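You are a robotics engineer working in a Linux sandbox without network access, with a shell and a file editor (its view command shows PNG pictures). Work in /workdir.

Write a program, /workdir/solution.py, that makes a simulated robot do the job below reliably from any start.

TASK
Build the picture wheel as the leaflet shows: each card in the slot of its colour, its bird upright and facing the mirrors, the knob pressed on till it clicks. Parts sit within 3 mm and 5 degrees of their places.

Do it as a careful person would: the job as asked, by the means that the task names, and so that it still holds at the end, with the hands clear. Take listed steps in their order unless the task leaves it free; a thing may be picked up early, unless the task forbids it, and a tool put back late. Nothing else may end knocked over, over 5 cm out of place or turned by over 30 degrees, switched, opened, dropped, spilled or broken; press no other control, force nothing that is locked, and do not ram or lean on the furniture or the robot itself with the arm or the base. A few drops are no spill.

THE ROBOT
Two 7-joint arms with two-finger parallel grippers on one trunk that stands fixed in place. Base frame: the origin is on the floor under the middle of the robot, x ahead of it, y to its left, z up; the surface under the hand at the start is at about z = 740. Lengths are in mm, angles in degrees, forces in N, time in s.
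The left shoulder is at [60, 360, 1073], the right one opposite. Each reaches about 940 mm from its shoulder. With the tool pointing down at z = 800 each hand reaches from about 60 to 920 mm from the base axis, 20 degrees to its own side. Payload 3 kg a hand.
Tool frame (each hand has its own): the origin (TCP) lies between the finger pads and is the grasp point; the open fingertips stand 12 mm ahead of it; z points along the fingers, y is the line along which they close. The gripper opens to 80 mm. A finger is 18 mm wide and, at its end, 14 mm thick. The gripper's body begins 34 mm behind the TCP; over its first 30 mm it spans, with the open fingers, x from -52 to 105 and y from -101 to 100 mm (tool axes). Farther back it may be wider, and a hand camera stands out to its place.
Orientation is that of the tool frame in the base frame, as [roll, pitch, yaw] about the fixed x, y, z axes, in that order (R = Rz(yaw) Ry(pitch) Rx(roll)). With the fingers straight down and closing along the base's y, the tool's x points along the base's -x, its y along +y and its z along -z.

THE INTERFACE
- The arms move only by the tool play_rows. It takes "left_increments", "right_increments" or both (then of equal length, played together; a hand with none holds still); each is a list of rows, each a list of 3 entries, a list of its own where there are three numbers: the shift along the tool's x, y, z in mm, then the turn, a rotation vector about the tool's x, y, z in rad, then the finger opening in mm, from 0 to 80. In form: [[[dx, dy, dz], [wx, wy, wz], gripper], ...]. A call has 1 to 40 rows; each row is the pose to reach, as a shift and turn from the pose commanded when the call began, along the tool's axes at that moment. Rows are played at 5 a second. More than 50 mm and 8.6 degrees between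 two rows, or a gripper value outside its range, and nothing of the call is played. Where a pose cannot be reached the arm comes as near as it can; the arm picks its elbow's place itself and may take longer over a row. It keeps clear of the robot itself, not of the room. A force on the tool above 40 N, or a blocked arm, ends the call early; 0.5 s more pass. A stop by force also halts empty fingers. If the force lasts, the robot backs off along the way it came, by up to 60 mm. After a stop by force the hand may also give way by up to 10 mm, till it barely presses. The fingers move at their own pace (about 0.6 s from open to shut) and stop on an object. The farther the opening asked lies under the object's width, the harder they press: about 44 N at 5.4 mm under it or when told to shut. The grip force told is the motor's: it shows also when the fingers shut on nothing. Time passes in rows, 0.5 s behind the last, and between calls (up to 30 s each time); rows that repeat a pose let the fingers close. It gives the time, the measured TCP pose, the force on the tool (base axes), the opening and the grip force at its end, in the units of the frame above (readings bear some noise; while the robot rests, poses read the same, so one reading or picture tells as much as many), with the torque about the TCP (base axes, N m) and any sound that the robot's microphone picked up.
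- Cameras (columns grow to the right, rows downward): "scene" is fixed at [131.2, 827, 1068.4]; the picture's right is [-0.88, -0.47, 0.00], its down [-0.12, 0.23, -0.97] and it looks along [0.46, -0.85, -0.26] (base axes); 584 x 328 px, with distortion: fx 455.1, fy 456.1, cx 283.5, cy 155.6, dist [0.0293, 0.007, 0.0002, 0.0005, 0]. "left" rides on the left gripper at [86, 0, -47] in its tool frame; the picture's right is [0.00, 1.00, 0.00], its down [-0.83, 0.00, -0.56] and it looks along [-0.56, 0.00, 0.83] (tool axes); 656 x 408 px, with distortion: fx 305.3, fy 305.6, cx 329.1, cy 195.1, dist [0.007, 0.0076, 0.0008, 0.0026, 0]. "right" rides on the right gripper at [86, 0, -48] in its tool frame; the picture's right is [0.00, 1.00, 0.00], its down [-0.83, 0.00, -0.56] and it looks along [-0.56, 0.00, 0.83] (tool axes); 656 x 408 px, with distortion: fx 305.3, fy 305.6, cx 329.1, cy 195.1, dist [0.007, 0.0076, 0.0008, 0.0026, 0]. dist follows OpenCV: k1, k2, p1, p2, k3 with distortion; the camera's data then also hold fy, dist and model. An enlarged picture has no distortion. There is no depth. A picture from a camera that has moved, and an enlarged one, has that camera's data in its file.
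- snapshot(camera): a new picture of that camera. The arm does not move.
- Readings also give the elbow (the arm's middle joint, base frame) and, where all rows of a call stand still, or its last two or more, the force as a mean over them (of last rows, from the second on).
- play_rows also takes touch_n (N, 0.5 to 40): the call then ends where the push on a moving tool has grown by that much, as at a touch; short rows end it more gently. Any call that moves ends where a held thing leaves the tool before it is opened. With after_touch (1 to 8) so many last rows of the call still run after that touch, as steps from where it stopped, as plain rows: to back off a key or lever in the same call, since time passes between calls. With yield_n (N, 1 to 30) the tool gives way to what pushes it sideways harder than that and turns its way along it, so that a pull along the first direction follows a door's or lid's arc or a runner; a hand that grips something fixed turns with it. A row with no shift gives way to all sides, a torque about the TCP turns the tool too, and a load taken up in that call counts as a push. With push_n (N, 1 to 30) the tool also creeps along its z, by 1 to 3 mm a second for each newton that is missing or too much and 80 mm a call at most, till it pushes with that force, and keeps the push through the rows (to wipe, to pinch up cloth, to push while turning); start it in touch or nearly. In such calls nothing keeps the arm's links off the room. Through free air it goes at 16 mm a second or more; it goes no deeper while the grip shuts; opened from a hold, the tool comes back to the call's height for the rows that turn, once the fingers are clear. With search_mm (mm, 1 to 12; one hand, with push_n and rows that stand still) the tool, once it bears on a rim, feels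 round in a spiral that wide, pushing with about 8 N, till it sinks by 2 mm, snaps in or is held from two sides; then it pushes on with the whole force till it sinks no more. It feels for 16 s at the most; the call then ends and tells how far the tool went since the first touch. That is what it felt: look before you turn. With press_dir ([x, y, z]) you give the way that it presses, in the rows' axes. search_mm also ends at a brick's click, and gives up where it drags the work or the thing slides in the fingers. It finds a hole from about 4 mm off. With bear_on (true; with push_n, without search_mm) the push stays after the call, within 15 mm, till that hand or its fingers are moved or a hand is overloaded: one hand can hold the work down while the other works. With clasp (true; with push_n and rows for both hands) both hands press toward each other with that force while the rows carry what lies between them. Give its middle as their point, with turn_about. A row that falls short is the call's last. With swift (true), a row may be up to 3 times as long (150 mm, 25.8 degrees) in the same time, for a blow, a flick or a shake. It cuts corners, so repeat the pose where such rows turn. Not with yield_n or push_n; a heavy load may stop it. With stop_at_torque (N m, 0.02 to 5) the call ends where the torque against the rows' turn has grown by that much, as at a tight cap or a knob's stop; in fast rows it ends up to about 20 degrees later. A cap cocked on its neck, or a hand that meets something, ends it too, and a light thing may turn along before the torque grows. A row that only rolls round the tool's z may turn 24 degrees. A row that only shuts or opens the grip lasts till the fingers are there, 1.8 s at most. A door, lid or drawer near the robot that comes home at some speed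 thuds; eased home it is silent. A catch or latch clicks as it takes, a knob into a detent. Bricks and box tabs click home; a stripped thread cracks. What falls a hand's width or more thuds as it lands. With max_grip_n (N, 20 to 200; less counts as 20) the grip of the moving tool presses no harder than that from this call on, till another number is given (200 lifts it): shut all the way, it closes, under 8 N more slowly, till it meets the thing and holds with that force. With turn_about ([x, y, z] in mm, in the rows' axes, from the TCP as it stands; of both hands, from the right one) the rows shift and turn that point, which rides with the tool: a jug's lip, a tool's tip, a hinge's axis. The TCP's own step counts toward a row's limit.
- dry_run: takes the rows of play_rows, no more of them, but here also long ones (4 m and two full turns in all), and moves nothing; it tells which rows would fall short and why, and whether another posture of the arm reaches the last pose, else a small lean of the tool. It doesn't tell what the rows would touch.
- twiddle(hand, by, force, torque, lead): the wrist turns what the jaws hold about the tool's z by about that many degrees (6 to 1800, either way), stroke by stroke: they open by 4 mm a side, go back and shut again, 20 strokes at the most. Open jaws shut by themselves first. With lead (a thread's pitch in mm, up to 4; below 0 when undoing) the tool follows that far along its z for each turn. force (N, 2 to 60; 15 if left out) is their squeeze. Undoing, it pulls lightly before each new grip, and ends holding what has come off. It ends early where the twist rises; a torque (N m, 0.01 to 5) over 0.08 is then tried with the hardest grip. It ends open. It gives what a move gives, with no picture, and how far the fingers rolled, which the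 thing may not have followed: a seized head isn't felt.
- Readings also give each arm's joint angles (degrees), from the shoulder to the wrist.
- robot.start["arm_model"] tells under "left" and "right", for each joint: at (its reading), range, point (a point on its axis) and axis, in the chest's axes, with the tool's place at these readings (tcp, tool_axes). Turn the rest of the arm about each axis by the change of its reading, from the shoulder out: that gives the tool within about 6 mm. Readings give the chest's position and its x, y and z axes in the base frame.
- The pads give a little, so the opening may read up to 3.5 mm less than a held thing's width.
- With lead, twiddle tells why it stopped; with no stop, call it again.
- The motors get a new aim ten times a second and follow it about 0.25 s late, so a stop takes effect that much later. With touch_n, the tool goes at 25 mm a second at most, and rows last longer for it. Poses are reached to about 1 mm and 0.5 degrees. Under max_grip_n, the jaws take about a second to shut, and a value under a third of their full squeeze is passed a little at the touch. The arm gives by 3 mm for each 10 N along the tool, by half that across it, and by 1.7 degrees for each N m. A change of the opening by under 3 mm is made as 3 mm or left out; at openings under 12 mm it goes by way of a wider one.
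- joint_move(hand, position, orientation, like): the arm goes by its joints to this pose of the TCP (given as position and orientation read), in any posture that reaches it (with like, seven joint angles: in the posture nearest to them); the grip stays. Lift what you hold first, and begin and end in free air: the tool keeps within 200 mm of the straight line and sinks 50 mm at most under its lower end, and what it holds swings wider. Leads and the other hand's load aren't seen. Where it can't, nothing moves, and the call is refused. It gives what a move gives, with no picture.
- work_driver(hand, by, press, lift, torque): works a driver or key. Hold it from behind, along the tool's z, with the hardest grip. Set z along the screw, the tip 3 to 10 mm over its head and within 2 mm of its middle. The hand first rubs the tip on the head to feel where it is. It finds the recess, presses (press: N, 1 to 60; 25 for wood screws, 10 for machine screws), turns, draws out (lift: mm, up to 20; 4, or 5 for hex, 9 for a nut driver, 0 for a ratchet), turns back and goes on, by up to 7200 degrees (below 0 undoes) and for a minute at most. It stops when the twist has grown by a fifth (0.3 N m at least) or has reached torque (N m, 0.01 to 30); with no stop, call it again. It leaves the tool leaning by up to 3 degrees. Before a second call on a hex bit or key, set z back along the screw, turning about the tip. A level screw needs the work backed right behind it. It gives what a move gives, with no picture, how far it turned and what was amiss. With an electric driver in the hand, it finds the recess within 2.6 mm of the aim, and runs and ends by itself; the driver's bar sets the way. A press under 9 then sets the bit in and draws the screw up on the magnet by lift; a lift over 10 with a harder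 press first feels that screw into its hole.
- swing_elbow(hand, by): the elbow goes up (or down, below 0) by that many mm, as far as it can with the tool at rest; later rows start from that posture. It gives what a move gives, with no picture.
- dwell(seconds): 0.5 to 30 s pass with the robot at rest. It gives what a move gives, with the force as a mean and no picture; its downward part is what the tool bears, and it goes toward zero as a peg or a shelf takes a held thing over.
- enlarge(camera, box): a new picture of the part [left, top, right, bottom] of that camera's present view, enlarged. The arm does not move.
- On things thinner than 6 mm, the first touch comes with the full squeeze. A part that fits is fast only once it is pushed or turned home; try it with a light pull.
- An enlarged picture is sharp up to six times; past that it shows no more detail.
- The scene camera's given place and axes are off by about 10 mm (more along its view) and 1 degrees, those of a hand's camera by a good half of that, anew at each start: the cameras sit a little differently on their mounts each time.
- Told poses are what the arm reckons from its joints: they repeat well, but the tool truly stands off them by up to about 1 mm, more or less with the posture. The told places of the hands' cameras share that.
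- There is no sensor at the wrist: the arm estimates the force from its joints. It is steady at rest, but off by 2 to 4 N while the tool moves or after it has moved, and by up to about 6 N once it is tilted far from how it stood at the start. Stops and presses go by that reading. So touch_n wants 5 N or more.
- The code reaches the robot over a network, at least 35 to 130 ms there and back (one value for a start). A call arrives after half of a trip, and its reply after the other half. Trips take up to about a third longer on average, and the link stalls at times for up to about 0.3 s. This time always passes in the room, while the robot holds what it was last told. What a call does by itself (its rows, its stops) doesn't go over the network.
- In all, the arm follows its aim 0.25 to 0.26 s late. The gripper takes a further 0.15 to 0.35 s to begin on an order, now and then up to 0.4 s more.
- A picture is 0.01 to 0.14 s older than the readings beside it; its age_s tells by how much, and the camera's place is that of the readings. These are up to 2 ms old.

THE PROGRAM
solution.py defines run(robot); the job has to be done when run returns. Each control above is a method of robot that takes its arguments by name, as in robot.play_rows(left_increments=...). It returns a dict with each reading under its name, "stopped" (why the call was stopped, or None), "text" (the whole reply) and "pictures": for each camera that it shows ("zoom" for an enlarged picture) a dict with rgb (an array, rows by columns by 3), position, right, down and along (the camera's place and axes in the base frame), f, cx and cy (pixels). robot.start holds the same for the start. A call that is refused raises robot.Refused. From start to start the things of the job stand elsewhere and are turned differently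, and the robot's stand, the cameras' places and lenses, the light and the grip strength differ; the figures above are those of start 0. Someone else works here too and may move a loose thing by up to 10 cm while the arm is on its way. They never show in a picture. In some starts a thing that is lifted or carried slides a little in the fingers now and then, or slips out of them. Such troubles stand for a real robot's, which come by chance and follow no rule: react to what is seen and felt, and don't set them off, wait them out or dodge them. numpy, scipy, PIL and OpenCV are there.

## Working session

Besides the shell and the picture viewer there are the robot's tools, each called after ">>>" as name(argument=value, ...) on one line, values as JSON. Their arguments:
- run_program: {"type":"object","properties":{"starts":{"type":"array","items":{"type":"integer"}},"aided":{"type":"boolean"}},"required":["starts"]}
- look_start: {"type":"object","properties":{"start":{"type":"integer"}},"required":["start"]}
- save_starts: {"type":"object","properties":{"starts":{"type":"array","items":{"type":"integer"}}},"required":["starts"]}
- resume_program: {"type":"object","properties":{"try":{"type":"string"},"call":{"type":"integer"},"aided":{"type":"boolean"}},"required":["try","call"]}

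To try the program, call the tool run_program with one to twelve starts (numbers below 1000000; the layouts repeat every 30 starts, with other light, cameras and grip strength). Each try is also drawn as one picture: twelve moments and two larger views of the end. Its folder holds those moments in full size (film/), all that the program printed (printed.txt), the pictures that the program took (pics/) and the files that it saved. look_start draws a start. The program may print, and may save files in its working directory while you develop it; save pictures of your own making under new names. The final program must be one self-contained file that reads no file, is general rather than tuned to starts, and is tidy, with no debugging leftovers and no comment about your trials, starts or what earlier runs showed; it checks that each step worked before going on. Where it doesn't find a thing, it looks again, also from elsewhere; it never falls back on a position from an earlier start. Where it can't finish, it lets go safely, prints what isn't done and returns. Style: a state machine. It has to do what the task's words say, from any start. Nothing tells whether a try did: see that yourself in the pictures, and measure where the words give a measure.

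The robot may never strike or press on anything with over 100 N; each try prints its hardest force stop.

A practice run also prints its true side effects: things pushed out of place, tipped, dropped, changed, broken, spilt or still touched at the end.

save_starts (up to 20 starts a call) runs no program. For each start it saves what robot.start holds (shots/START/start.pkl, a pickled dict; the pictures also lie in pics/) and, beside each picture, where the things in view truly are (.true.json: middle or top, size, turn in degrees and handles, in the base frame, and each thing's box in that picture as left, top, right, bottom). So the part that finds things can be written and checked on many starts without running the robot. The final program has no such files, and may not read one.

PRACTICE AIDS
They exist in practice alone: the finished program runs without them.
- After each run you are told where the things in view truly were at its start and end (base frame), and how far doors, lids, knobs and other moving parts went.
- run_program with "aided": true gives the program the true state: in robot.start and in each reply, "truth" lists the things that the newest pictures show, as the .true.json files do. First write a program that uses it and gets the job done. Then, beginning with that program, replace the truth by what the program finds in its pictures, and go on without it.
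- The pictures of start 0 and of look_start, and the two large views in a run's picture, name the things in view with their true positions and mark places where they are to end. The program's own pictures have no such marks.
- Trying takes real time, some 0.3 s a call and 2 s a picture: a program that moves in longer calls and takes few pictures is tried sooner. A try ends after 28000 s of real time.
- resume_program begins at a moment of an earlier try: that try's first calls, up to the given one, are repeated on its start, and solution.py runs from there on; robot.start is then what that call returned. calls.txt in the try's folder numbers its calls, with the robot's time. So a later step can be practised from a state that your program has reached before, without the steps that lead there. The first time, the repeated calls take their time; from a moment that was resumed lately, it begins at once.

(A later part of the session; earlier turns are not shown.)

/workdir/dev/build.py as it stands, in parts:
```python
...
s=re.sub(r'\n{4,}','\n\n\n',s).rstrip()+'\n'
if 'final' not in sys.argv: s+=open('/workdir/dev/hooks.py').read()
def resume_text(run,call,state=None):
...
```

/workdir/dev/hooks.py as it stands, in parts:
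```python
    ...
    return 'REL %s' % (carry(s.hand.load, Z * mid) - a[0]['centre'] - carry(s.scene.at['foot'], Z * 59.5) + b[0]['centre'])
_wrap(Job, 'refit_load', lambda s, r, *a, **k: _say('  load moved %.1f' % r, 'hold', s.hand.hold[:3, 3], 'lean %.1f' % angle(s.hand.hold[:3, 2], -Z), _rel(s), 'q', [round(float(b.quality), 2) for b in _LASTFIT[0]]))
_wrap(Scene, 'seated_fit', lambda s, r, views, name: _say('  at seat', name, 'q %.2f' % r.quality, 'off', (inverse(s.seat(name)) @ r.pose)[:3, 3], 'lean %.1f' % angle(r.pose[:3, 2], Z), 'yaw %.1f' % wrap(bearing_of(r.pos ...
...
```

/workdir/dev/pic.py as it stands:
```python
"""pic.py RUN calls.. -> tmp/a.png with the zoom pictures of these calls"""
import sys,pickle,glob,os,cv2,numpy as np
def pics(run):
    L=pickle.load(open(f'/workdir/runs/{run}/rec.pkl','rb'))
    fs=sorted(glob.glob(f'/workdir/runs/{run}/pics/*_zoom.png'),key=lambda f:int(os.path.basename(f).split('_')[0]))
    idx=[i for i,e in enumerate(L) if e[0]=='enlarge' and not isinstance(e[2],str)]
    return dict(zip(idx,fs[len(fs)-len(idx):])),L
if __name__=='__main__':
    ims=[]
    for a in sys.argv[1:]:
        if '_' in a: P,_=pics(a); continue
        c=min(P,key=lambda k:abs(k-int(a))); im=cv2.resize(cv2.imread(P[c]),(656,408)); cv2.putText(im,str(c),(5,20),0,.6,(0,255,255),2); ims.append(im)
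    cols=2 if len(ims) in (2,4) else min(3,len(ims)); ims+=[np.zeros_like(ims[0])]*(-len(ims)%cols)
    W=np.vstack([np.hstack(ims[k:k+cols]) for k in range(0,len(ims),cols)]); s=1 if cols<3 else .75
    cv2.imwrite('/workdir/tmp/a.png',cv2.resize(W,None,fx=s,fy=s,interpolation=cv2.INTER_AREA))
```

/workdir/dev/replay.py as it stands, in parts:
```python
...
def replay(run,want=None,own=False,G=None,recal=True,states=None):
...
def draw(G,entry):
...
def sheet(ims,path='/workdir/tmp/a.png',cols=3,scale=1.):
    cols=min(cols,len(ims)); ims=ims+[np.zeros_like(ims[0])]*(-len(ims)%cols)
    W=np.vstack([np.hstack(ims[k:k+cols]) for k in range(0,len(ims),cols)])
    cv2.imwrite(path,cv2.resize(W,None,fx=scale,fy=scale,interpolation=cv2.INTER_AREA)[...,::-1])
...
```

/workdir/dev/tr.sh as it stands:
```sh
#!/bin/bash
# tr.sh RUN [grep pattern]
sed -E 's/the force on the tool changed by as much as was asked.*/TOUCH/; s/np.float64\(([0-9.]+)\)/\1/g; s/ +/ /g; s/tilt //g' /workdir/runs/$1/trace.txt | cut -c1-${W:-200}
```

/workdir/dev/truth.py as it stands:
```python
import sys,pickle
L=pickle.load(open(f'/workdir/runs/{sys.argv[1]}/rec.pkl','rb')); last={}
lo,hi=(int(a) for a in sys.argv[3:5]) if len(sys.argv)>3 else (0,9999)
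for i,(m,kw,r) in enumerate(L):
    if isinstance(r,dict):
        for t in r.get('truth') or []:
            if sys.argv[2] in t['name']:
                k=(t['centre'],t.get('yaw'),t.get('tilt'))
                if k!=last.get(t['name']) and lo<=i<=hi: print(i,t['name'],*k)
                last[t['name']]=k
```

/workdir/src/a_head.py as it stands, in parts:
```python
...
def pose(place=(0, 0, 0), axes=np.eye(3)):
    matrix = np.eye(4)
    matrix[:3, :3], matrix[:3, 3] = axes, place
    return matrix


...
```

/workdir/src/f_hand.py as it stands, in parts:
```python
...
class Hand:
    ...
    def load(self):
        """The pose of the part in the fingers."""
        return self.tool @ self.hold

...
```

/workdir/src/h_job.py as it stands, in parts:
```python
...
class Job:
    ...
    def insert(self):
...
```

>>> run_program(starts=[90,91,95,96,97,100,101,102], aided=true)

```text
start 90: the program ran to its end; ended at 773 s after 471 calls; force stops 2, the hardest at 45 N; side effects: none; picture: runs/033_start90/film.png
truly, at the start (base frame, mm): walnut wheel foot middle [531.0, 58.0, 799.0], turned 46.0 degrees; brass bearing middle [464.0, 347.0, 753.0], turned -64.0 degrees; slotted platter middle [625.0, 348.0, 762.0], turned -46.0 degrees; mirror drum middle [623.0, -138.0, 779.0], turned -11.0 degrees; red bird card middle [551.0, -157.0, 774.0], turned -84.0 degrees; orange bird card middle [487.0, -218.0, 774.0], turned -84.0 degrees; yellow bird card middle [562.0, -264.0, 774.0], turned -84.0 degrees; green bird card middle [476.0, -110.0, 774.0], turned -84.0 degrees; teal bird card middle [492.0, -271.0, 774.0], turned -84.0 degrees; blue bird card middle [556.0, -211.0, 774.0], turned -84.0 degrees; purple bird card middle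 [481.0, -164.0, 774.0], turned -84.0 degrees; pink bird card middle [545.0, -103.0, 774.0], turned -84.0 degrees; ball knob middle [389.0, -161.0, 751.0], turned 48.0 degrees; bird card board middle [578.0, -181.0, 748.0], turned -84.0 degrees
truly, at the end (base frame, mm): walnut wheel foot middle [532.0, 58.0, 799.0], turned 46.0 degrees; brass bearing middle [532.0, 58.0, 775.0], turned 81.0 degrees; slotted platter middle [532.0, 58.0, 794.0], turned -152.0 degrees; mirror drum middle [531.0, 58.0, 817.0], turned 117.0 degrees; red bird card middle [565.0, -4.0, 812.0], turned -152.0 degrees; orange bird card middle [512.0, -9.0, 812.0], turned 163.0 degrees; yellow bird card middle [470.0, 25.0, 812.0], turned 118.0 degrees; green bird card middle [465.0, 78.0, 812.0], turned 73.0 degrees; teal bird card middle [498.0, 120.0, 812.0], turned 28.0 degrees; blue bird card middle [552.0, 125.0, 812.0], turned -17.0 degrees; purple bird card middle [594.0, 91.0, 812.0], turned -62.0 degrees; pink bird card middle [598.0, 38.0, 812.0], turned -107.0 degrees; ball knob middle [512.0, 16.0, 798.0], turned 175.0 degrees; platter board middle [590.0, 349.0, 750.0], turned -91.0 degrees; bird card board middle [579.0, -181.0, 748.0], turned -84.0 degrees
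bearing: the bearing slipped out of the fingers
platter: the platter slipped out of the fingers
knob: the knob slipped out of the fingers
knob: the knob is not on the wheel
knob: the knob is nowhere to be seen
knob: the knob is nowhere to be seen
knob: the knob is nowhere to be seen
knob: the knob is nowhere to be seen
Not done: knob
calls 472 clock 772.5 cpu 46

start 91: the program ran to its end; ended at 1054 s after 634 calls; force stops 0; side effects: none; picture: runs/033_start91/film.png
truly, at the start (base frame, mm): walnut wheel foot middle [632.0, 30.0, 799.0], turned 137.0 degrees; brass bearing middle [506.0, 380.0, 753.0], turned 83.0 degrees; slotted platter middle [644.0, 288.0, 762.0], turned -55.0 degrees; mirror drum middle [698.0, -277.0, 779.0], turned 170.0 degrees; red bird card middle [578.0, -249.0, 774.0], turned -98.0 degrees; orange bird card middle [501.0, -293.0, 774.0], turned -98.0 degrees; yellow bird card middle [563.0, -356.0, 774.0], turned -98.0 degrees; green bird card middle [516.0, -186.0, 774.0], turned -98.0 degrees; teal bird card middle [493.0, -347.0, 774.0], turned -98.0 degrees; blue bird card middle [570.0, -303.0, 774.0], turned -98.0 degrees; purple bird card middle [508.0, -240.0, 774.0], turned -98.0 degrees; pink bird card middle [585.0, -196.0, 774.0], turned -98.0 degrees; ball knob middle [633.0, -333.0, 759.0], turned -125.0 degrees; bird card board middle [599.0, -280.0, 748.0], turned -98.0 degrees; platter board middle [610.0, 294.0, 750.0], turned -100.0 degrees
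truly, at the end (base frame, mm): walnut wheel foot middle [631.0, 29.0, 799.0], turned 137.0 degrees; brass bearing middle [632.0, 29.0, 775.0], turned -155.0 degrees; slotted platter middle [631.0, 29.0, 794.0], turned -153.0 degrees; mirror drum middle [631.0, 29.0, 817.0], turned -20.0 degrees; red bird card middle [663.0, -33.0, 812.0], turned -154.0 degrees; orange bird card middle [610.0, -37.0, 812.0], turned 162.0 degrees; yellow bird card middle [569.0, -2.0, 812.0], turned 117.0 degrees; green bird card middle [565.0, 51.0, 812.0], turned 72.0 degrees; teal bird card middle [600.0, 92.0, 812.0], turned 27.0 degrees; blue bird card middle [653.0, 96.0, 812.0], turned -19.0 degrees; purple bird card middle [694.0, 61.0, 812.0], turned -63.0 degrees; pink bird card middle [698.0, 7.0, 812.0], turned -108.0 degrees; ball knob middle [639.0, -20.0, 797.0], turned 117.0 degrees; platter board middle [610.0, 294.0, 750.0], turned -100.0 degrees; bird card board middle [599.0, -280.0, 748.0], turned -98.0 degrees
bearing: the bearing slipped out of the fingers
bearing: the bearing is not on the wheel
platter: the platter slipped out of the fingers
yellow: the yellow slipped out of the fingers
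green: the green slipped out of the fingers
knob: the knob slipped out of the fingers
knob: the knob is not on the wheel
knob: the knob is nowhere to be seen
knob: the knob is nowhere to be seen
knob: the knob is nowhere to be seen
knob: the knob is nowhere to be seen
knob: the knob is nowhere to be seen
knob: the knob is nowhere to be seen
Not done: knob
calls 635 clock 1054.4 cpu 81

start 95: the program ran to its end; ended at 834 s after 512 calls; force stops 0; side effects: none; picture: runs/033_start95/film.png
truly, at the start (base frame, mm): walnut wheel foot middle [518.0, 30.0, 799.0], turned -124.0 degrees; brass bearing middle [419.0, 358.0, 753.0], turned -105.0 degrees; slotted platter middle [549.0, 323.0, 762.0], turned -60.0 degrees; mirror drum middle [551.0, -103.0, 779.0], turned 1.0 degrees; red bird card middle [495.0, -177.0, 774.0], turned -89.0 degrees; orange bird card middle [426.0, -233.0, 774.0], turned -89.0 degrees; yellow bird card middle [497.0, -285.0, 774.0], turned -89.0 degrees; green bird card middle [424.0, -125.0, 774.0], turned -89.0 degrees; teal bird card middle [427.0, -287.0, 774.0], turned -89.0 degrees; blue bird card middle [496.0, -231.0, 774.0], turned -89.0 degrees; purple bird card middle [425.0, -179.0, 774.0], turned -89.0 degrees; pink bird card middle [494.0, -123.0, 774.0], turned -89.0 degrees; ball knob middle [584.0, -326.0, 751.0], turned 90.0 degrees; picture wheel leaflet middle [901.0, 42.0, 873.0], turned -78.0 degrees; bird card board middle [520.0, -204.0, 748.0], turned -89.0 degrees; platter board middle [516.0, 332.0, 750.0], turned -105.0 degrees
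truly, at the end (base frame, mm): walnut wheel foot middle [518.0, 30.0, 799.0], turned -124.0 degrees; slotted platter middle [518.0, 30.0, 794.0], turned -156.0 degrees; mirror drum middle [518.0, 30.0, 817.0], turned 68.0 degrees; red bird card middle [547.0, -34.0, 812.0], turned -156.0 degrees; orange bird card middle [493.0, -36.0, 812.0], turned 159.0 degrees; yellow bird card middle [454.0, 1.0, 812.0], turned 114.0 degrees; green bird card middle [453.0, 55.0, 812.0], turned 69.0 degrees; teal bird card middle [490.0, 94.0, 812.0], turned 24.0 degrees; blue bird card middle [543.0, 95.0, 812.0], turned -21.0 degrees; purple bird card middle [582.0, 58.0, 812.0], turned -66.0 degrees; pink bird card middle [583.0, 5.0, 812.0], turned -111.0 degrees; ball knob middle [515.0, -19.0, 797.0], turned 120.0 degrees; platter board middle [515.0, 332.0, 750.0], turned -105.0 degrees; bird card board middle [521.0, -204.0, 748.0], turned -89.0 degrees
platter: the platter slipped out of the fingers
knob: the knob slipped out of the fingers
knob: the knob is not on the wheel
knob: the knob is nowhere to be seen
knob: the knob is nowhere to be seen
knob: the knob is nowhere to be seen
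knob: the knob is nowhere to be seen
Not done: knob
calls 513 clock 834.2 cpu 61

start 96: the program ran to its end; ended at 688 s after 422 calls; force stops 0; side effects: none; picture: runs/033_start96/film.png
truly, at the start (base frame, mm): walnut wheel foot middle [604.0, -21.0, 799.0], turned 2.0 degrees; brass bearing middle [459.0, 214.0, 753.0], turned -120.0 degrees; slotted platter middle [623.0, 213.0, 762.0], turned -43.0 degrees; mirror drum middle [681.0, -288.0, 779.0], turned 18.0 degrees; red bird card middle [544.0, -260.0, 774.0], turned -82.0 degrees; orange bird card middle [482.0, -323.0, 774.0], turned -82.0 degrees; yellow bird card middle [558.0, -367.0, 774.0], turned -82.0 degrees; green bird card middle [467.0, -216.0, 774.0], turned -82.0 degrees; teal bird card middle [489.0, -376.0, 774.0], turned -82.0 degrees; blue bird card middle [551.0, -313.0, 774.0], turned -82.0 degrees; purple bird card middle [474.0, -269.0, 774.0], turned -82.0 degrees; pink bird card middle [536.0, -206.0, 774.0], turned -82.0 degrees; ball knob middle [702.0, -375.0, 759.0], turned 30.0 degrees; bird card board middle [572.0, -283.0, 748.0], turned -82.0 degrees; platter board middle [588.0, 211.0, 750.0], turned -88.0 degrees
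truly, at the end (base frame, mm): walnut wheel foot middle [604.0, -21.0, 799.0], turned 2.0 degrees; brass bearing middle [604.0, -20.0, 775.0], turned -35.0 degrees; slotted platter middle [604.0, -20.0, 794.0], turned -154.0 degrees; mirror drum middle [604.0, -20.0, 817.0], turned -157.0 degrees; red bird card middle [635.0, -83.0, 812.0], turned -154.0 degrees; orange bird card middle [581.0, -87.0, 812.0], turned 161.0 degrees; yellow bird card middle [541.0, -51.0, 812.0], turned 116.0 degrees; green bird card middle [538.0, 3.0, 812.0], turned 71.0 degrees; teal bird card middle [573.0, 43.0, 812.0], turned 25.0 degrees; blue bird card middle [627.0, 46.0, 812.0], turned -19.0 degrees; purple bird card middle [667.0, 10.0, 812.0], turned -64.0 degrees; pink bird card middle [670.0, -43.0, 812.0], turned -110.0 degrees; ball knob middle [604.0, -21.0, 861.0], turned -34.0 degrees; bird card board middle [572.0, -283.0, 748.0], turned -82.0 degrees; platter board middle [588.0, 211.0, 750.0], turned -88.0 degrees
The picture wheel is built.
calls 423 clock 688.0 cpu 55

start 97: the program ran to its end; ended at 662 s after 413 calls; force stops 0; side effects: none; picture: runs/033_start97/film.png
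truly, at the start (base frame, mm): walnut wheel foot middle [428.0, 14.0, 799.0], turned -47.0 degrees; brass bearing middle [429.0, 329.0, 753.0], turned 18.0 degrees; slotted platter middle [586.0, 312.0, 762.0], turned -39.0 degrees; mirror drum middle [655.0, -59.0, 771.0], turned -84.0 degrees; red bird card middle [505.0, -183.0, 774.0], turned -90.0 degrees; orange bird card middle [435.0, -237.0, 774.0], turned -90.0 degrees; yellow bird card middle [505.0, -291.0, 774.0], turned -90.0 degrees; green bird card middle [435.0, -129.0, 774.0], turned -90.0 degrees; teal bird card middle [435.0, -291.0, 774.0], turned -90.0 degrees; blue bird card middle [505.0, -237.0, 774.0], turned -90.0 degrees; purple bird card middle [435.0, -183.0, 774.0], turned -90.0 degrees; pink bird card middle [505.0, -129.0, 774.0], turned -90.0 degrees; ball knob middle [671.0, -320.0, 751.0], turned 73.0 degrees; bird card board middle [530.0, -210.0, 748.0], turned -90.0 degrees; platter board middle [551.0, 308.0, 750.0], turned -84.0 degrees
truly, at the end (base frame, mm): walnut wheel foot middle [428.0, 14.0, 799.0], turned -47.0 degrees; brass bearing middle [428.0, 14.0, 775.0], turned 110.0 degrees; slotted platter middle [428.0, 14.0, 794.0], turned -143.0 degrees; mirror drum middle [428.0, 14.0, 817.0], turned 80.0 degrees; red bird card middle [470.0, -42.0, 812.0], turned -143.0 degrees; orange bird card middle [418.0, -55.0, 812.0], turned 172.0 degrees; yellow bird card middle [372.0, -28.0, 812.0], turned 127.0 degrees; green bird card middle [359.0, 24.0, 812.0], turned 82.0 degrees; teal bird card middle [387.0, 70.0, 812.0], turned 37.0 degrees; blue bird card middle [438.0, 83.0, 812.0], turned -8.0 degrees; purple bird card middle [485.0, 56.0, 812.0], turned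 -53.0 degrees; pink bird card middle [498.0, 4.0, 812.0], turned -98.0 degrees; ball knob middle [428.0, 14.0, 861.0], turned 80.0 degrees; platter board middle [551.0, 308.0, 750.0], turned -84.0 degrees; bird card board middle [529.0, -210.0, 748.0], turned -90.0 degrees
bearing: it does not sit right
The picture wheel is built.
calls 414 clock 662.2 cpu 50

start 100: the program ran to its end; ended at 861 s after 523 calls; force stops 0; side effects: none; picture: runs/033_start100/film.png
truly, at the start (base frame, mm): walnut wheel foot middle [662.0, 5.0, 799.0], turned 25.0 degrees; brass bearing middle [596.0, 436.0, 753.0], turned 95.0 degrees; slotted platter middle [738.0, 339.0, 762.0], turned -50.0 degrees; mirror drum middle [809.0, -223.0, 779.0], turned -142.0 degrees; red bird card middle [680.0, -179.0, 774.0], turned -92.0 degrees; orange bird card middle [609.0, -231.0, 774.0], turned -92.0 degrees; yellow bird card middle [677.0, -287.0, 774.0], turned -92.0 degrees; green bird card middle [612.0, -123.0, 774.0], turned -92.0 degrees; teal bird card middle [607.0, -285.0, 774.0], turned -92.0 degrees; blue bird card middle [678.0, -233.0, 774.0], turned -92.0 degrees; purple bird card middle [610.0, -177.0, 774.0], turned -92.0 degrees; pink bird card middle [682.0, -125.0, 774.0], turned -92.0 degrees; ball knob middle [558.0, -292.0, 751.0], turned -32.0 degrees; bird card board middle [704.0, -207.0, 748.0], turned -92.0 degrees
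truly, at the end (base frame, mm): walnut wheel foot middle [662.0, 4.0, 799.0], turned 25.0 degrees; brass bearing middle [662.0, 4.0, 775.0], turned -141.0 degrees; slotted platter middle [662.0, 4.0, 794.0], turned -155.0 degrees; mirror drum middle [662.0, 4.0, 817.0], turned 23.0 degrees; red bird card middle [691.0, -59.0, 812.0], turned -155.0 degrees; orange bird card middle [637.0, -62.0, 812.0], turned 160.0 degrees; yellow bird card middle [598.0, -25.0, 812.0], turned 114.0 degrees; green bird card middle [596.0, 28.0, 812.0], turned 70.0 degrees; teal bird card middle [632.0, 68.0, 812.0], turned 25.0 degrees; blue bird card middle [686.0, 70.0, 812.0], turned -20.0 degrees; purple bird card middle [725.0, 33.0, 812.0], turned -65.0 degrees; pink bird card middle [727.0, -20.0, 812.0], turned -111.0 degrees; ball knob middle [650.0, -47.0, 797.0], turned -167.0 degrees; platter board middle [703.0, 342.0, 750.0], turned -95.0 degrees
bearing: the bearing slipped out of the fingers
bearing: the bearing is not on the wheel
platter: the platter slipped out of the fingers
knob: the knob slipped out of the fingers
knob: the knob is not on the wheel
knob: the knob is nowhere to be seen
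knob: the knob is nowhere to be seen
knob: the knob is nowhere to be seen
knob: the knob is nowhere to be seen
knob: the knob is nowhere to be seen
knob: the knob is nowhere to be seen
Not done: knob
calls 524 clock 861.4 cpu 62

start 101: the program ran to its end; ended at 921 s after 551 calls; force stops 0; side effects: none; picture: runs/033_start101/film.png
truly, at the start (base frame, mm): walnut wheel foot middle [501.0, 96.0, 799.0], turned -97.0 degrees; brass bearing middle [458.0, 369.0, 753.0], turned 31.0 degrees; slotted platter middle [625.0, 334.0, 762.0], turned -42.0 degrees; mirror drum middle [693.0, -132.0, 779.0], turned 45.0 degrees; red bird card middle [556.0, -198.0, 774.0], turned -94.0 degrees; orange bird card middle [482.0, -246.0, 774.0], turned -94.0 degrees; yellow bird card middle [548.0, -306.0, 774.0], turned -94.0 degrees; green bird card middle [490.0, -139.0, 774.0], turned -94.0 degrees; teal bird card middle [478.0, -300.0, 774.0], turned -94.0 degrees; blue bird card middle [552.0, -252.0, 774.0], turned -94.0 degrees; purple bird card middle [486.0, -193.0, 774.0], turned -94.0 degrees; pink bird card middle [560.0, -144.0, 774.0], turned -94.0 degrees; ball knob middle [623.0, -277.0, 759.0], turned -113.0 degrees; bird card board middle [579.0, -227.0, 748.0], turned -94.0 degrees; platter board middle [590.0, 332.0, 750.0], turned -87.0 degrees
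truly, at the end (base frame, mm): walnut wheel foot middle [501.0, 96.0, 799.0], turned -97.0 degrees; brass bearing middle [501.0, 96.0, 775.0], turned 64.0 degrees; slotted platter middle [501.0, 96.0, 794.0], turned -153.0 degrees; mirror drum middle [501.0, 96.0, 817.0], turned -154.0 degrees; red bird card middle [533.0, 34.0, 812.0], turned -152.0 degrees; orange bird card middle [481.0, 31.0, 812.0], turned 162.0 degrees; yellow bird card middle [440.0, 64.0, 812.0], turned 117.0 degrees; green bird card middle [435.0, 117.0, 812.0], turned 72.0 degrees; teal bird card middle [469.0, 158.0, 812.0], turned 27.0 degrees; blue bird card middle [523.0, 162.0, 812.0], turned -18.0 degrees; purple bird card middle [564.0, 128.0, 812.0], turned -63.0 degrees; pink bird card middle [568.0, 74.0, 812.0], turned -108.0 degrees; ball knob middle [507.0, 45.0, 797.0], turned -160.0 degrees; platter board middle [590.0, 332.0, 750.0], turned -87.0 degrees; bird card board middle [577.0, -228.0, 748.0], turned -94.0 degrees
platter: the platter slipped out of the fingers
yellow: the yellow slipped out of the fingers
yellow: the fingers met something on their way to the yellow
knob: the knob slipped out of the fingers
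knob: the knob is not on the wheel
knob: the knob is nowhere to be seen
knob: the knob is nowhere to be seen
knob: the knob is nowhere to be seen
knob: the knob is nowhere to be seen
knob: the knob is nowhere to be seen
knob: the knob is nowhere to be seen
Not done: knob
calls 552 clock 921.2 cpu 62

start 102: the program ran to its end; ended at 883 s after 560 calls; force stops 0; side effects: prax knob on the floor; picture: runs/033_start102/film.png
truly, at the start (base frame, mm): walnut wheel foot middle [600.0, 43.0, 799.0], turned 116.0 degrees; brass bearing middle [553.0, 306.0, 753.0], turned -86.0 degrees; slotted platter middle [687.0, 314.0, 762.0], turned -42.0 degrees; mirror drum middle [775.0, -154.0, 779.0], turned -110.0 degrees; red bird card middle [645.0, -177.0, 774.0], turned -85.0 degrees; orange bird card middle [580.0, -237.0, 774.0], turned -85.0 degrees; yellow bird card middle [655.0, -284.0, 774.0], turned -85.0 degrees; green bird card middle [570.0, -129.0, 774.0], turned -85.0 degrees; teal bird card middle [585.0, -291.0, 774.0], turned -85.0 degrees; blue bird card middle [650.0, -231.0, 774.0], turned -85.0 degrees; purple bird card middle [575.0, -183.0, 774.0], turned -85.0 degrees; pink bird card middle [640.0, -123.0, 774.0], turned -85.0 degrees; ball knob middle [539.0, -149.0, 759.0], turned -140.0 degrees; platter board middle [652.0, 312.0, 750.0], turned -87.0 degrees; bird card board middle [672.0, -201.0, 748.0], turned -85.0 degrees
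truly, at the end (base frame, mm): walnut wheel foot middle [599.0, 43.0, 799.0], turned 116.0 degrees; brass bearing middle [599.0, 43.0, 775.0], turned -50.0 degrees; slotted platter middle [600.0, 43.0, 794.0], turned -156.0 degrees; mirror drum middle [599.0, 43.0, 817.0], turned 67.0 degrees; red bird card middle [628.0, -21.0, 812.0], turned -156.0 degrees; orange bird card middle [574.0, -22.0, 812.0], turned 159.0 degrees; yellow bird card middle [535.0, 15.0, 812.0], turned 114.0 degrees; green bird card middle [534.0, 68.0, 812.0], turned 68.0 degrees; teal bird card middle [572.0, 107.0, 812.0], turned 24.0 degrees; blue bird card middle [626.0, 108.0, 812.0], turned -21.0 degrees; purple bird card middle [664.0, 71.0, 812.0], turned -66.0 degrees; pink bird card middle [665.0, 18.0, 812.0], turned -111.0 degrees; ball knob middle [392.0, -208.0, 11.0], turned 123.0 degrees; platter board middle [652.0, 312.0, 750.0], turned -86.0 degrees
bearing: the bearing slipped out of the fingers
platter: the platter slipped out of the fingers
green: the green slipped out of the fingers
blue: the blue slipped out of the fingers
knob: the knob is nowhere to be seen
knob: the knob is nowhere to be seen
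knob: the knob is nowhere to be seen
knob: the knob is nowhere to be seen
knob: the knob is nowhere to be seen
knob: the knob is nowhere to be seen
knob: the knob is nowhere to be seen
knob: the knob is nowhere to be seen
Not done: knob
calls 561 clock 882.6 cpu 63
```

```bash
cd /workdir && python dev/sum.py 033 | grep -v "nowhere\|slipped\|left the tool" | cut -c1-200; grep -H "INJECTED\|LANDED" runs/033*/trace.txt | sed 's/runs.033_start//; s/.trace.txt://' | paste - - | sed -E 's/ +/ /g; s/[0-9]+ LANDED/->/' | cut -c1-170
```

```text
== 033_start90 t=772 cards off 1.2 yaw 0 tilt 0 | drum -1 z817 | knob z798 | elbow 12 short 0 feel 0 setdown 0 str 0 tw 1
     #49 left [493.2, 217.7, 884.6] F [0.6, 0.0, -0.2] w 33.6 heard: thud
     TROUBLE the knob is not on the wheel #417 q [0.09]
== 033_start91 t=1054 cards off 1.0 yaw 1 tilt 0 | drum -2 z817 | knob z797 | elbow 11 short 0 feel 0 setdown 1 str 1 tw 1
     #47 left [610.3, 87.8, 885.8] F [-0.9, 0.9, 0.9] w 34.2 heard: thud
     TROUBLE the bearing is not on the wheel #55 q [0.24]
     #92 left [638.6, 158.2, 897.6] F [-1.4, 1.2, 1.1] w 36.8 heard: thud
     TROUBLE the knob is not on the wheel #546 q [0.11]
== 033_start95 t=834 cards off 0.7 yaw 0 tilt 1 | drum -1 z817 | knob z797 | elbow 15 short 1 feel 0 setdown 0 str 3 tw 1
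     TROUBLE the knob is not on the wheel #458 q [0.13]
== 033_start96 t=688 cards off 1.2 yaw 1 tilt 0 | drum -3 z817 | knob z861 | elbow 7 short 0 feel 2 setdown 0 str 1 tw 1
== 033_start97 t=662 cards off 1.1 yaw 0 tilt 0 | drum -2 z817 | knob z861 | elbow 13 short 0 feel 2 setdown 0 str 0 tw 1
== 033_start100 t=861 cards off 1.1 yaw 1 tilt 0 | drum -2 z817 | knob z797 | elbow 9 short 0 feel 0 setdown 0 str 1 tw 1
     #49 left [660.7, 4.4, 885.1] F [0.2, 1.2, 0.1] w 33.8 heard: thud
     TROUBLE the bearing is not on the wheel #57 q [0.04]
     #424 right [661.2, -29.1, 946.7] F [-0.6, 0.3, -1.2] w 29.3 heard: thud
     TROUBLE the knob is not on the wheel #433 q [0.11]
== 033_start101 t=921 cards off 2.3 yaw 1 tilt 6 | drum -1 z817 | knob z797 | elbow 16 short 0 feel 0 setdown 1 str 2 tw 1
     #164 right [549.4, -230.6, 919.4] F [2.8, -1.1, -0.4] w 8.8 heard: thud
     TROUBLE the fingers met something on their way to the yellow #185 q [0.84]
     REFUSED it found no way there; nothing moved
     TROUBLE the knob is not on the wheel #469 q [0.1]
== 033_start102 t=883 cards off 1.9 yaw 1 tilt 0 | drum -2 z817 | knob z11 | elbow 9 short 0 feel 0 setdown 0 str 1 tw 1
     #374 right [573.7, -183.7, 793.6] F [1.1, 1.7, -0.2] w 2.9 heard: thud
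     #375 right [573.4, -183.9, 818.1] F [-0.4, 1.2, 0.0] w 2.9 heard: thud
100 INJECTED drop of bearing at [660.9 4.4 885.3]	-> ([574.0, -96.0, 751.0], 29, 41.0)
100 INJECTED drop of platter at [739.5 338.1 798.5]	-> ([738.0, 339.0, 762.0], 0, -50.0)
100 INJECTED drop of knob at [661.2 -29.1 946.7]	-> ([650.0, -47.0, 797.0], 117, -167.0)
101 INJECTED drop of platter at [503.2 95.1 897.3]	-> ([501.0, 96.0, 794.0], 0, -21.0)
101 INJECTED drop of yellow at [ 549.4 -230.6 919.4]	-> ([516.0, -252.0, 749.0], 90, -96.0)
101 INJECTED drop of knob at [501.6 85.5 905.2]	-> ([507.0, 45.0, 797.0], 137, -160.0)
102 INJECTED drop of bearing at [554.4 304.4 786.5]	-> ([553.0, 305.0, 753.0], 0, -95.0)
102 INJECTED drop of platter at [689.2 311.1 797.7]	-> ([687.0, 313.0, 762.0], 0, -42.0)
90 INJECTED drop of bearing at [493.5 216.8 885.2]	-> ([493.0, 228.0, 745.0], 0, -6.0)
90 INJECTED drop of platter at [532.1 57.3 898.3]	-> ([532.0, 58.0, 794.0], 0, -14.0)
90 INJECTED drop of knob at [530.9 34.2 929.8]	-> ([512.0, 16.0, 798.0], 163, 175.0)
91 INJECTED drop of bearing at [610.4 87.7 885.8]	-> ([602.0, 104.0, 745.0], 0, 154.0)
91 INJECTED drop of platter at [638.7 158.1 897.6]	-> ([638.0, 180.0, 761.0], 5, -42.0)
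91 INJECTED drop of knob at [631.6 8. 922.1]	-> ([639.0, -20.0, 797.0], 137, 117.0)
95 INJECTED drop of platter at [550.1 321.3 798.2]	-> ([549.0, 323.0, 762.0], 0, -60.0)
95 INJECTED drop of knob at [516.8 7.2 926.4]	-> ([515.0, -19.0, 797.0], 119, 120.0)
```

```bash
cd /workdir && W=170 dev/tr.sh 033_start102 | sed -n '/\[locate green/,/\[aim purple/p' | grep -v "^ lower\|^ load\|^ took\|^\[insert\|^\[check" | head -70; python dev/truth.py 033_start102 knob | tail -12
```

```text
[locate green] #233 t=368
 measure green True [ 570.3 -129.9 748.1] ERR [ 0.6 -0.7 0.1] 1/0 dyaw -0.0 q 1.00
[grasp green] #237 t=374
 grasp at right [ 570.8 -129.6 795.1] yaw 95 lean 1 cost 0
 #244 right [570.1, -129.7, 820.5] F [-1.1, -0.3, 0.2] w 0.0 stopped in row 4 (right hand): the held thing left the tool; the commanded pose is now the measured one
 TROUBLE the green slipped out of the fingers #244 q [0.77]
[recover green] #244 t=384
[locate green] #246 t=386
 measure green True [ 570.1 -130.1 748. ] ERR [0.1 0. 0. ] 0/1 dyaw 0.1 q 0.99
[grasp green] #250 t=392
 grasp at right [ 570.1 -129.9 795. ] yaw 95 lean 0 cost 0
[inspect_card green] #257 t=402
[aim green] #260 t=406
 at seat green q 0.85 off [-0.1 -0.3 -0.3] lean 6.2 yaw -0.3 ERR [ 0.7 -1.4 -0.8] 6/6 dyaw -0.1
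[locate teal] #274 t=422
 elbow right [64.5, 23.2, -31.8, 108.6, 15.1, 52.5, 48.0] -> [37.3, 20.0, -2.2, 108.8, 0.9, 51.3, 57.2]
 measure teal True [ 584.5 -291.2 747.9] ERR [-0.2 -0. -0.1] 1/0 dyaw 0.1 q 0.97
[grasp teal] #280 t=431
 grasp at right [ 585. -290.9 794.9] yaw 95 lean 1 cost 0
[aim teal] #287 t=441
 at seat teal q 0.87 off [0.2 0.3 0.3] lean 0.9 yaw -0.0 ERR [ 0.8 0.2 -0.3] 1/1 dyaw 0.3
[turn_wheel blue] #301 t=460
 measure foot True [599.8 42.7 739.5] ERR [ 0.8 -0.2 -0. ] 0/0 q 0.79
 twisted drum -138.8
 measure foot True [600. 42.7 739.6] ERR [ 1.2 -0.1 0.1] 0/0 q 0.83
[locate blue] #317 t=487
 measure blue True [ 649.6 -231.1 748. ] ERR [0.8 0. 0. ] 1/0 dyaw 0.1 q 0.96
[grasp blue] #321 t=494
 grasp at right [ 650.1 -230.9 795. ] yaw 95 lean 1 cost 0
[aim blue] #328 t=505
 #329 right [644.5, -159.3, 919.7] F [-1.0, 0.5, -0.4] w 0.0 heard: thud | stopped in row 6 (right hand): the held thing left the tool; the commanded pose is now the meas
 TROUBLE the blue slipped out of the fingers #329 q [0.86]
[recover blue] #329 t=506
[locate blue] #331 t=509
 measure blue False [ 644.5 -159.3 747.7] q 0.00
 measure blue True [ 647.5 -229.4 747.1] ERR [-0.5 -0.1 -1. ] 5/8 dyaw 0.8 q 0.81
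[grasp blue] #342 t=528
 grasp at right [ 644. -230.7 794. ] yaw 96 lean 5 cost 0
[inspect_card blue] #348 t=537
[aim blue] #351 t=541
 at seat blue q 0.88 off [0.4 0.4 0.1] lean 0.2 yaw 0.0 ERR [ 0.3 -0.1 0.1] 0/0 dyaw -0.1
[locate purple] #365 t=561
 measure purple True [ 570.5 -183. 746.6] ERR [-1.5 -0.1 -1.6] 7/0 dyaw 0.9 q 0.77
[grasp purple] #369 t=569
 grasp at right [ 576. -183.3 793.3] yaw 96 lean 7 cost 0
 #374 right [573.7, -183.7, 793.6] F [1.1, 1.7, -0.2] w 2.9 heard: thud
 #375 right [573.4, -183.9, 818.1] F [-0.4, 1.2, 0.0] w 2.9 heard: thud
[aim purple] #375 t=578
0 ball knob [539.0, -149.0, 759.0] -140.0 0
347 ball knob [538.0, -149.0, 759.0] -140.0 0
374 ball knob [390.0, -217.0, 132.0] -93.0 71
375 ball knob [392.0, -207.0, 12.0] 117.0 98
376 ball knob [392.0, -208.0, 11.0] 123.0 98
```

```bash
cd /workdir && W=170 dev/tr.sh 033_start91 | sed -n '/\[locate yellow/,/\[aim teal/p' | grep -v "^ lower\|^ took\|^\[insert\|^\[check" | head -90
```

```text
[locate yellow] #213 t=334
 elbow right [42.8, -2.9, -42.0, 143.9, -3.5, 38.2, 8.6] -> [7.1, -2.2, -6.2, 143.9, -0.7, 38.2, 6.5]
 measure yellow True [ 562.1 -356.9 747.4] ERR [-0.7 -0.8 -0.6] 1/0 dyaw -0.1 q 0.95
[grasp yellow] #219 t=344
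 grasp at right [ 562.5 -356.7 794.4] yaw 82 lean 1 cost 0
[aim yellow] #228 t=355
 #229 right [630.7, -173.8, 919.7] F [-1.0, -0.6, -0.7] w 0.0 heard: thud | stopped in row 9 (right hand): the held thing left the tool; the commanded pose is now the mea
 TROUBLE the yellow slipped out of the fingers #229 q [0.88]
[recover yellow] #229 t=357
[locate yellow] #231 t=359
 measure yellow False [ 630.7 -173.8 747.5] q 0.11
 measure yellow True [ 608.5 -230.5 747.9] ERR [ 0.2 -0.4 -1.3] 37/37 dyaw 0.1 q 0.91
[grasp yellow] #242 t=380
 grasp at right [ 605.3 -229.7 771.4] yaw 169 lean 11 cost 90
 grasp at left [ 595.8 -227.8 784.1] yaw 169 lean 11 cost 170
[set_down yellow] #249 t=397
[locate yellow] #256 t=414
 measure yellow True [ 586.7 -485. 740.9] ERR [-0.4 -0.6 -0.3] 90/90 dyaw 163.1 q 1.00
[grasp yellow] #260 t=421
 grasp at right [ 592.9 -468.1 750.5] yaw 70 lean 0 cost 52
 grasp at left [ 593.1 -459.6 752.1] yaw 160 lean 42 cost 363
 meeting: giver yaw 19 lean 111, taker yaw -109 lean 111 alpha 90 -> 0
[inspect_card yellow] #269 t=435
 load moved 0.9 hold [17.3 0.1 11.8] lean 89.8 REL [-0.1 1.5 0.7] q [0.99]
 meeting: giver yaw 19 lean 111, taker yaw -109 lean 111 alpha 90 -> 0
[hand_over yellow] #272 t=439
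 meeting: giver yaw 19 lean 111, taker yaw -109 lean 111 alpha 90 -> 0
 load moved 0.1 hold [17.2 0.1 11.8] lean 90.0 REL [0.3 1.5 0. ] q [0.98]
[aim yellow] #283 t=462
 load moved 1.3 hold [-1. -0.2 47.8] lean 0.1 REL [-0.6 -1.6 0. ] q [0.95, 0.9]
 at seat yellow q 0.86 off [ 0.5 -0.1 1.1] lean 0.7 yaw 0.2 ERR [-0.5 -0.6 0.4] 1/1 dyaw 0.2
[locate green] #298 t=492
 measure green True [ 515.9 -186.4 747.1] ERR [ 0. -0.4 -0.9] 0/0 dyaw -0.0 q 0.98
[grasp green] #302 t=500
 grasp at right [ 516.2 -186.3 794.1] yaw 82 lean 0 cost 0
[aim green] #310 t=511
 #311 right [592.4, -104.2, 919.5] F [-2.1, -1.9, -0.2] w 0.0 heard: thud | stopped in row 8 (right hand): the held thing left the tool; the commanded pose is now the mea
 TROUBLE the green slipped out of the fingers #311 q [0.89]
[recover green] #311 t=514
[locate green] #313 t=516
 measure green False [ 592.4 -104.2 747.5] q 0.00
 measure green True [ 520.1 -175.4 765.2] ERR [-0.5 -0.2 -1.2] 119/62 dyaw 0.6 q 0.99
[grasp green] #324 t=534
 grasp at right [ 527.6 -156.4 765.2] yaw 69 lean 29 cost 68
 grasp at left [ 527.6 -156.4 765.2] yaw 69 lean 29 cost 92
 meeting: giver yaw -257 lean 52, taker yaw -13 lean 52 alpha 90 -> 0
[inspect_card green] #330 t=547
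 elbow left [26.1, -29.8, -41.1, 146.1, -22.6, 59.2, 0.8] -> [-16.6, -22.6, -0.4, 147.0, -0.2, 55.5, -17.2]
 load moved 0.8 hold [-34.6 -0.4 8.5] lean 90.6 REL [ 0.9 -0.1 0.3] q [1.0]
 meeting: giver yaw -257 lean 52, taker yaw -13 lean 52 alpha 91 -> 180
[hand_over green] #336 t=559
 meeting: giver yaw -257 lean 52, taker yaw -13 lean 52 alpha 91 -> 180
 load moved 0.9 hold [-35.2 0.1 9. ] lean 90.5 REL [-0.1 1.2 -0.3] q [0.98]
[hand_over green] #346 t=575
 meeting: giver yaw -15 lean 90, taker yaw 15 lean 90 alpha 180 -> 0
 load moved 0.6 hold [-0.2 -0.2 -4.5] lean 179.1 REL [ 1.1 0.2 -0.2] q [0.99]
 elbow right [-140.5, 37.1, 127.2, 145.0, -32.8, 63.6, 9.0] -> [-16.8, -22.4, -0.2, 147.0, -0.3, 55.4, -17.1]
[aim green] #360 t=604
 load moved 1.2 hold [-0.2 0.6 47.4] lean 0.8 REL [-0.5 -1.1 -1.3] q [0.95, 0.91]
 at seat green q 0.93 off [ 0. -0.6 -0.6] lean 0.2 yaw 0.0 ERR [-0.1 0. -1. ] 0/0 dyaw 0.1
[locate teal] #374 t=636
 elbow right [60.6, 26.2, -31.0, 103.5, 15.9, 54.8, 45.0] -> [37.5, 23.0, -5.1, 103.8, 2.6, 53.6, 53.6]
 measure teal True [ 493.4 -346.7 746.9] ERR [ 0.5 0.4 -1.1] 0/0 dyaw 0.1 q 0.90
[grasp teal] #380 t=645
 grasp at right [ 493.6 -346.6 793.9] yaw 82 lean 0 cost 0
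[aim teal] #386 t=654
```

```bash
cd /workdir && sed -n 343,377p runs/033_start102/calls.txt | tr '\n' ';'; python dev/pic.py 033_start102 341 345 367 369 371; python - <<'EOF'
import pickle
L=pickle.load(open('/workdir/runs/033_start102/rec.pkl','rb'))
for i in list(range(326,352))+list(range(364,377)):
    m,kw,r=L[i]
    if isinstance(r,dict) and m!='enlarge':
        T={t['name']:t for t in r.get('truth') or []}
        print(i,r['clock'],r['right_position'],r['right_wrist_force'],*[(n[:5],T[n]['centre'],T[n]['tilt']) for n in ('ball knob','bird card board','purple bird card') if n in T])
EOF
```

```text
343 531.3 s play_rows;344 531.3 s enlarge;345 532.2 s play_rows;346 534.6 s play_rows;347 536.0 s play_rows;348 537.4 s play_rows;349 541.4 s play_rows;350 541.5 s enlarge;351 541.6 s enlarge;352 546.5 s play_rows;353 546.5 s enlarge;354 546.6 s enlarge;355 550.6 s play_rows;356 551.4 s play_rows;357 552.3 s play_rows;358 553.1 s play_rows;359 553.9 s play_rows;360 555.9 s play_rows;361 557.2 s play_rows;362 558.4 s play_rows;363 561.1 s play_rows;364 561.1 s enlarge;365 561.2 s enlarge;366 566.0 s play_rows;367 566.0 s enlarge;368 568.7 s play_rows;369 568.7 s enlarge;370 572.4 s play_rows;371 572.5 s enlarge;372 573.3 s play_rows;373 575.7 s play_rows;374 577.1 s play_rows;375 578.5 s play_rows;376 581.5 s play_rows;377 581.6 s enlarge;326 501.9 [649.1, -231.3, 795.7] [-1.4, 0.4, 1.3] ('ball ', [539.0, -149.0, 759.0], 0) ('bird ', [672.0, -201.0, 748.0], 0) ('purpl', [575.0, -183.0, 774.0], 0)
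327 503.3 [649.7, -230.4, 795.9] [-1.6, 0.6, 1.2] ('ball ', [539.0, -149.0, 759.0], 0) ('bird ', [672.0, -201.0, 748.0], 0) ('purpl', [575.0, -183.0, 774.0], 0)
328 504.7 [649.5, -230.4, 820.8] [-0.1, 0.7, -0.3] ('ball ', [539.0, -149.0, 759.0], 0) ('bird ', [672.0, -201.0, 748.0], 0) ('purpl', [575.0, -183.0, 774.0], 0)
329 506.5 [644.5, -159.3, 919.7] [-1.0, 0.5, -0.4] ('ball ', [539.0, -149.0, 759.0], 0) ('bird ', [672.0, -201.0, 748.0], 0) ('purpl', [575.0, -183.0, 774.0], 0)
330 507.9 [644.3, -159.7, 919.8] [-0.9, 0.4, -0.2] ('ball ', [539.0, -149.0, 759.0], 0) ('bird ', [672.0, -201.0, 748.0], 0) ('purpl', [575.0, -183.0, 774.0], 0)
331 509.1 [644.6, -159.1, 955.1] [0.0, 0.9, -0.5] ('ball ', [539.0, -149.0, 759.0], 0) ('bird ', [672.0, -201.0, 748.0], 0) ('purpl', [575.0, -183.0, 774.0], 0)
332 513.3 [603.8, -158.3, 926.2] [-1.1, -0.1, 0.7] ('ball ', [539.0, -149.0, 759.0], 0) ('bird ', [672.0, -201.0, 748.0], 0) ('purpl', [575.0, -183.0, 774.0], 0)
334 516.0 [622.6, -194.3, 926.2] [-0.8, 0.9, 0.4] ('ball ', [539.0, -149.0, 759.0], 0) ('bird ', [672.0, -201.0, 748.0], 0) ('purpl', [575.0, -183.0, 774.0], 0)
336 520.7 [576.3, -220.8, 1080.4] [-0.9, 1.7, 0.4] ('ball ', [539.0, -149.0, 759.0], 0) ('bird ', [672.0, -201.0, 748.0], 0) ('purpl', [575.0, -183.0, 774.0], 0)
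339 525.1 [602.3, -230.0, 925.8] [-1.0, 1.0, 1.0] ('ball ', [539.0, -149.0, 759.0], 0) ('bird ', [672.0, -201.0, 748.0], 0) ('purpl', [575.0, -183.0, 774.0], 0)
341 527.8 [622.2, -266.9, 926.5] [-0.3, 1.6, 0.5] ('ball ', [539.0, -149.0, 759.0], 0) ('bird ', [672.0, -201.0, 748.0], 0) ('purpl', [575.0, -183.0, 774.0], 0)
343 531.3 [641.8, -231.5, 829.2] [0.0, 0.2, 1.6] ('ball ', [539.0, -149.0, 759.0], 0) ('bird ', [672.0, -201.0, 748.0], 0) ('purpl', [575.0, -183.0, 774.0], 0)
345 532.2 [639.5, -231.0, 818.9] [0.3, 1.2, 0.6] ('ball ', [539.0, -149.0, 759.0], 0) ('bird ', [672.0, -201.0, 748.0], 0) ('purpl', [575.0, -183.0, 774.0], 0)
346 534.6 [642.7, -229.1, 794.1] [-0.3, 0.8, 1.0] ('ball ', [539.0, -149.0, 759.0], 0) ('bird ', [672.0, -201.0, 748.0], 0) ('purpl', [575.0, -183.0, 774.0], 0)
347 536.0 [642.9, -229.1, 794.2] [0.4, 0.6, 1.7] ('ball ', [538.0, -149.0, 759.0], 0) ('bird ', [672.0, -201.0, 748.0], 0) ('purpl', [575.0, -183.0, 774.0], 0)
348 537.4 [643.0, -229.6, 819.0] [-1.3, 1.3, -0.3] ('ball ', [538.0, -149.0, 759.0], 0) ('bird ', [672.0, -202.0, 748.0], 0) ('purpl', [575.0, -183.0, 774.0], 0)
349 541.4 [600.1, 2.2, 956.3] [0.1, 0.1, 0.3] ('ball ', [538.0, -149.0, 759.0], 0) ('bird ', [672.0, -202.0, 748.0], 0) ('purpl', [575.0, -183.0, 774.0], 0)
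366 566.0 [531.4, -183.0, 924.9] [-1.7, 1.7, 0.2] ('ball ', [538.0, -149.0, 759.0], 0) ('bird ', [672.0, -202.0, 748.0], 0) ('purpl', [575.0, -183.0, 774.0], 0)
368 568.7 [551.6, -218.0, 925.2] [-0.4, 1.6, -0.2] ('ball ', [538.0, -149.0, 759.0], 0) ('bird ', [672.0, -202.0, 748.0], 0) ('purpl', [575.0, -183.0, 774.0], 0)
370 572.4 [579.9, -183.7, 828.6] [-0.7, 1.2, 1.1] ('ball ', [538.0, -149.0, 759.0], 0) ('bird ', [672.0, -202.0, 748.0], 0) ('purpl', [575.0, -183.0, 774.0], 0)
372 573.3 [577.2, -184.0, 818.3] [-0.1, 1.9, 0.2] ('ball ', [538.0, -149.0, 759.0], 0) ('bird ', [672.0, -202.0, 748.0], 0) ('purpl', [575.0, -183.0, 774.0], 0)
373 575.7 [573.2, -184.1, 793.3] [0.0, 2.1, -0.1] ('ball ', [538.0, -149.0, 759.0], 0) ('bird ', [672.0, -202.0, 748.0], 0) ('purpl', [575.0, -183.0, 774.0], 0)
374 577.1 [573.7, -183.7, 793.6] [1.1, 1.7, -0.2] ('ball ', [390.0, -217.0, 132.0], 71) ('bird ', [666.0, -202.0, 748.0], 0) ('purpl', [571.0, -184.0, 775.0], 7)
375 578.5 [573.4, -183.9, 818.1] [-0.4, 1.2, 0.0] ('ball ', [392.0, -207.0, 12.0], 98) ('bird ', [666.0, -203.0, 748.0], 0) ('purpl', [571.0, -184.0, 799.0], 7)
376 581.5 [664.2, 71.2, 920.5] [-0.3, 0.8, 1.0] ('ball ', [392.0, -208.0, 11.0], 98) ('bird ', [666.0, -203.0, 748.0], 0) ('purpl', [664.0, 71.0, 901.0], 1)
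```

View /workdir/tmp/a.png

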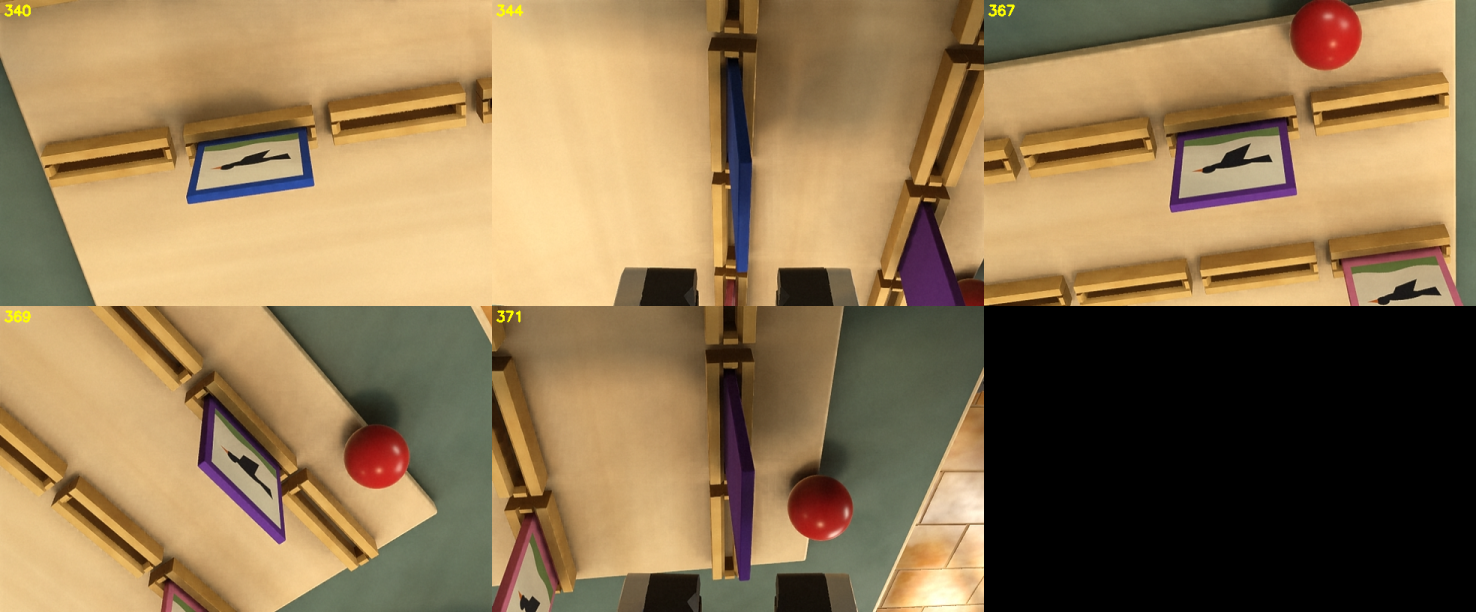

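```bash
cd /workdir && python dev/build.py && cat > tmp/r1.py <<'EOF'
import sys; sys.path.insert(0,'/workdir/dev'); a=sys.argv[1:]; sys.argv=sys.argv[:1]
import replay, numpy as np
G=replay.replay('runs/'+a[0],[int(a[1])])
F=[f for f in G['_FITS'] if f[0]==int(a[1])]
for f in F[:8]+F[-2:]: print(f[0],np.round(f[3],2),f[2][0].pose[:3,3],'lean %.1f'%G['angle'](f[2][0].pose[:3,2],G['Z']))
print(len(F))
replay.sheet(replay.draw(G,F[int(a[2]) if len(a)>2 else 3])+replay.draw(G,F[-1]),cols=2)
EOF
python tmp/r1.py 033_start102 369
```

```text
1946 lines
[locate purple] #365 t=0
  measure purple True [ 570.5 -183.   746.6] ERR [-1.5 -0.1 -1.6] tilt 7/0 dyaw 0.9 q 0.77
369 [0.7] [ 571.6 -183.8  747.2] lean 4.6
369 [0.8] [ 576.7 -183.2  749.6] lean 2.7
369 [0.7] [ 570.1 -183.3  747.2] lean 6.7
369 [0.8] [ 570.5 -183.   746.6] lean 6.7
369 [0.7] [ 570.1 -183.3  747.2] lean 6.7
369 [0.8] [ 570.5 -183.   746.6] lean 6.7
4
```

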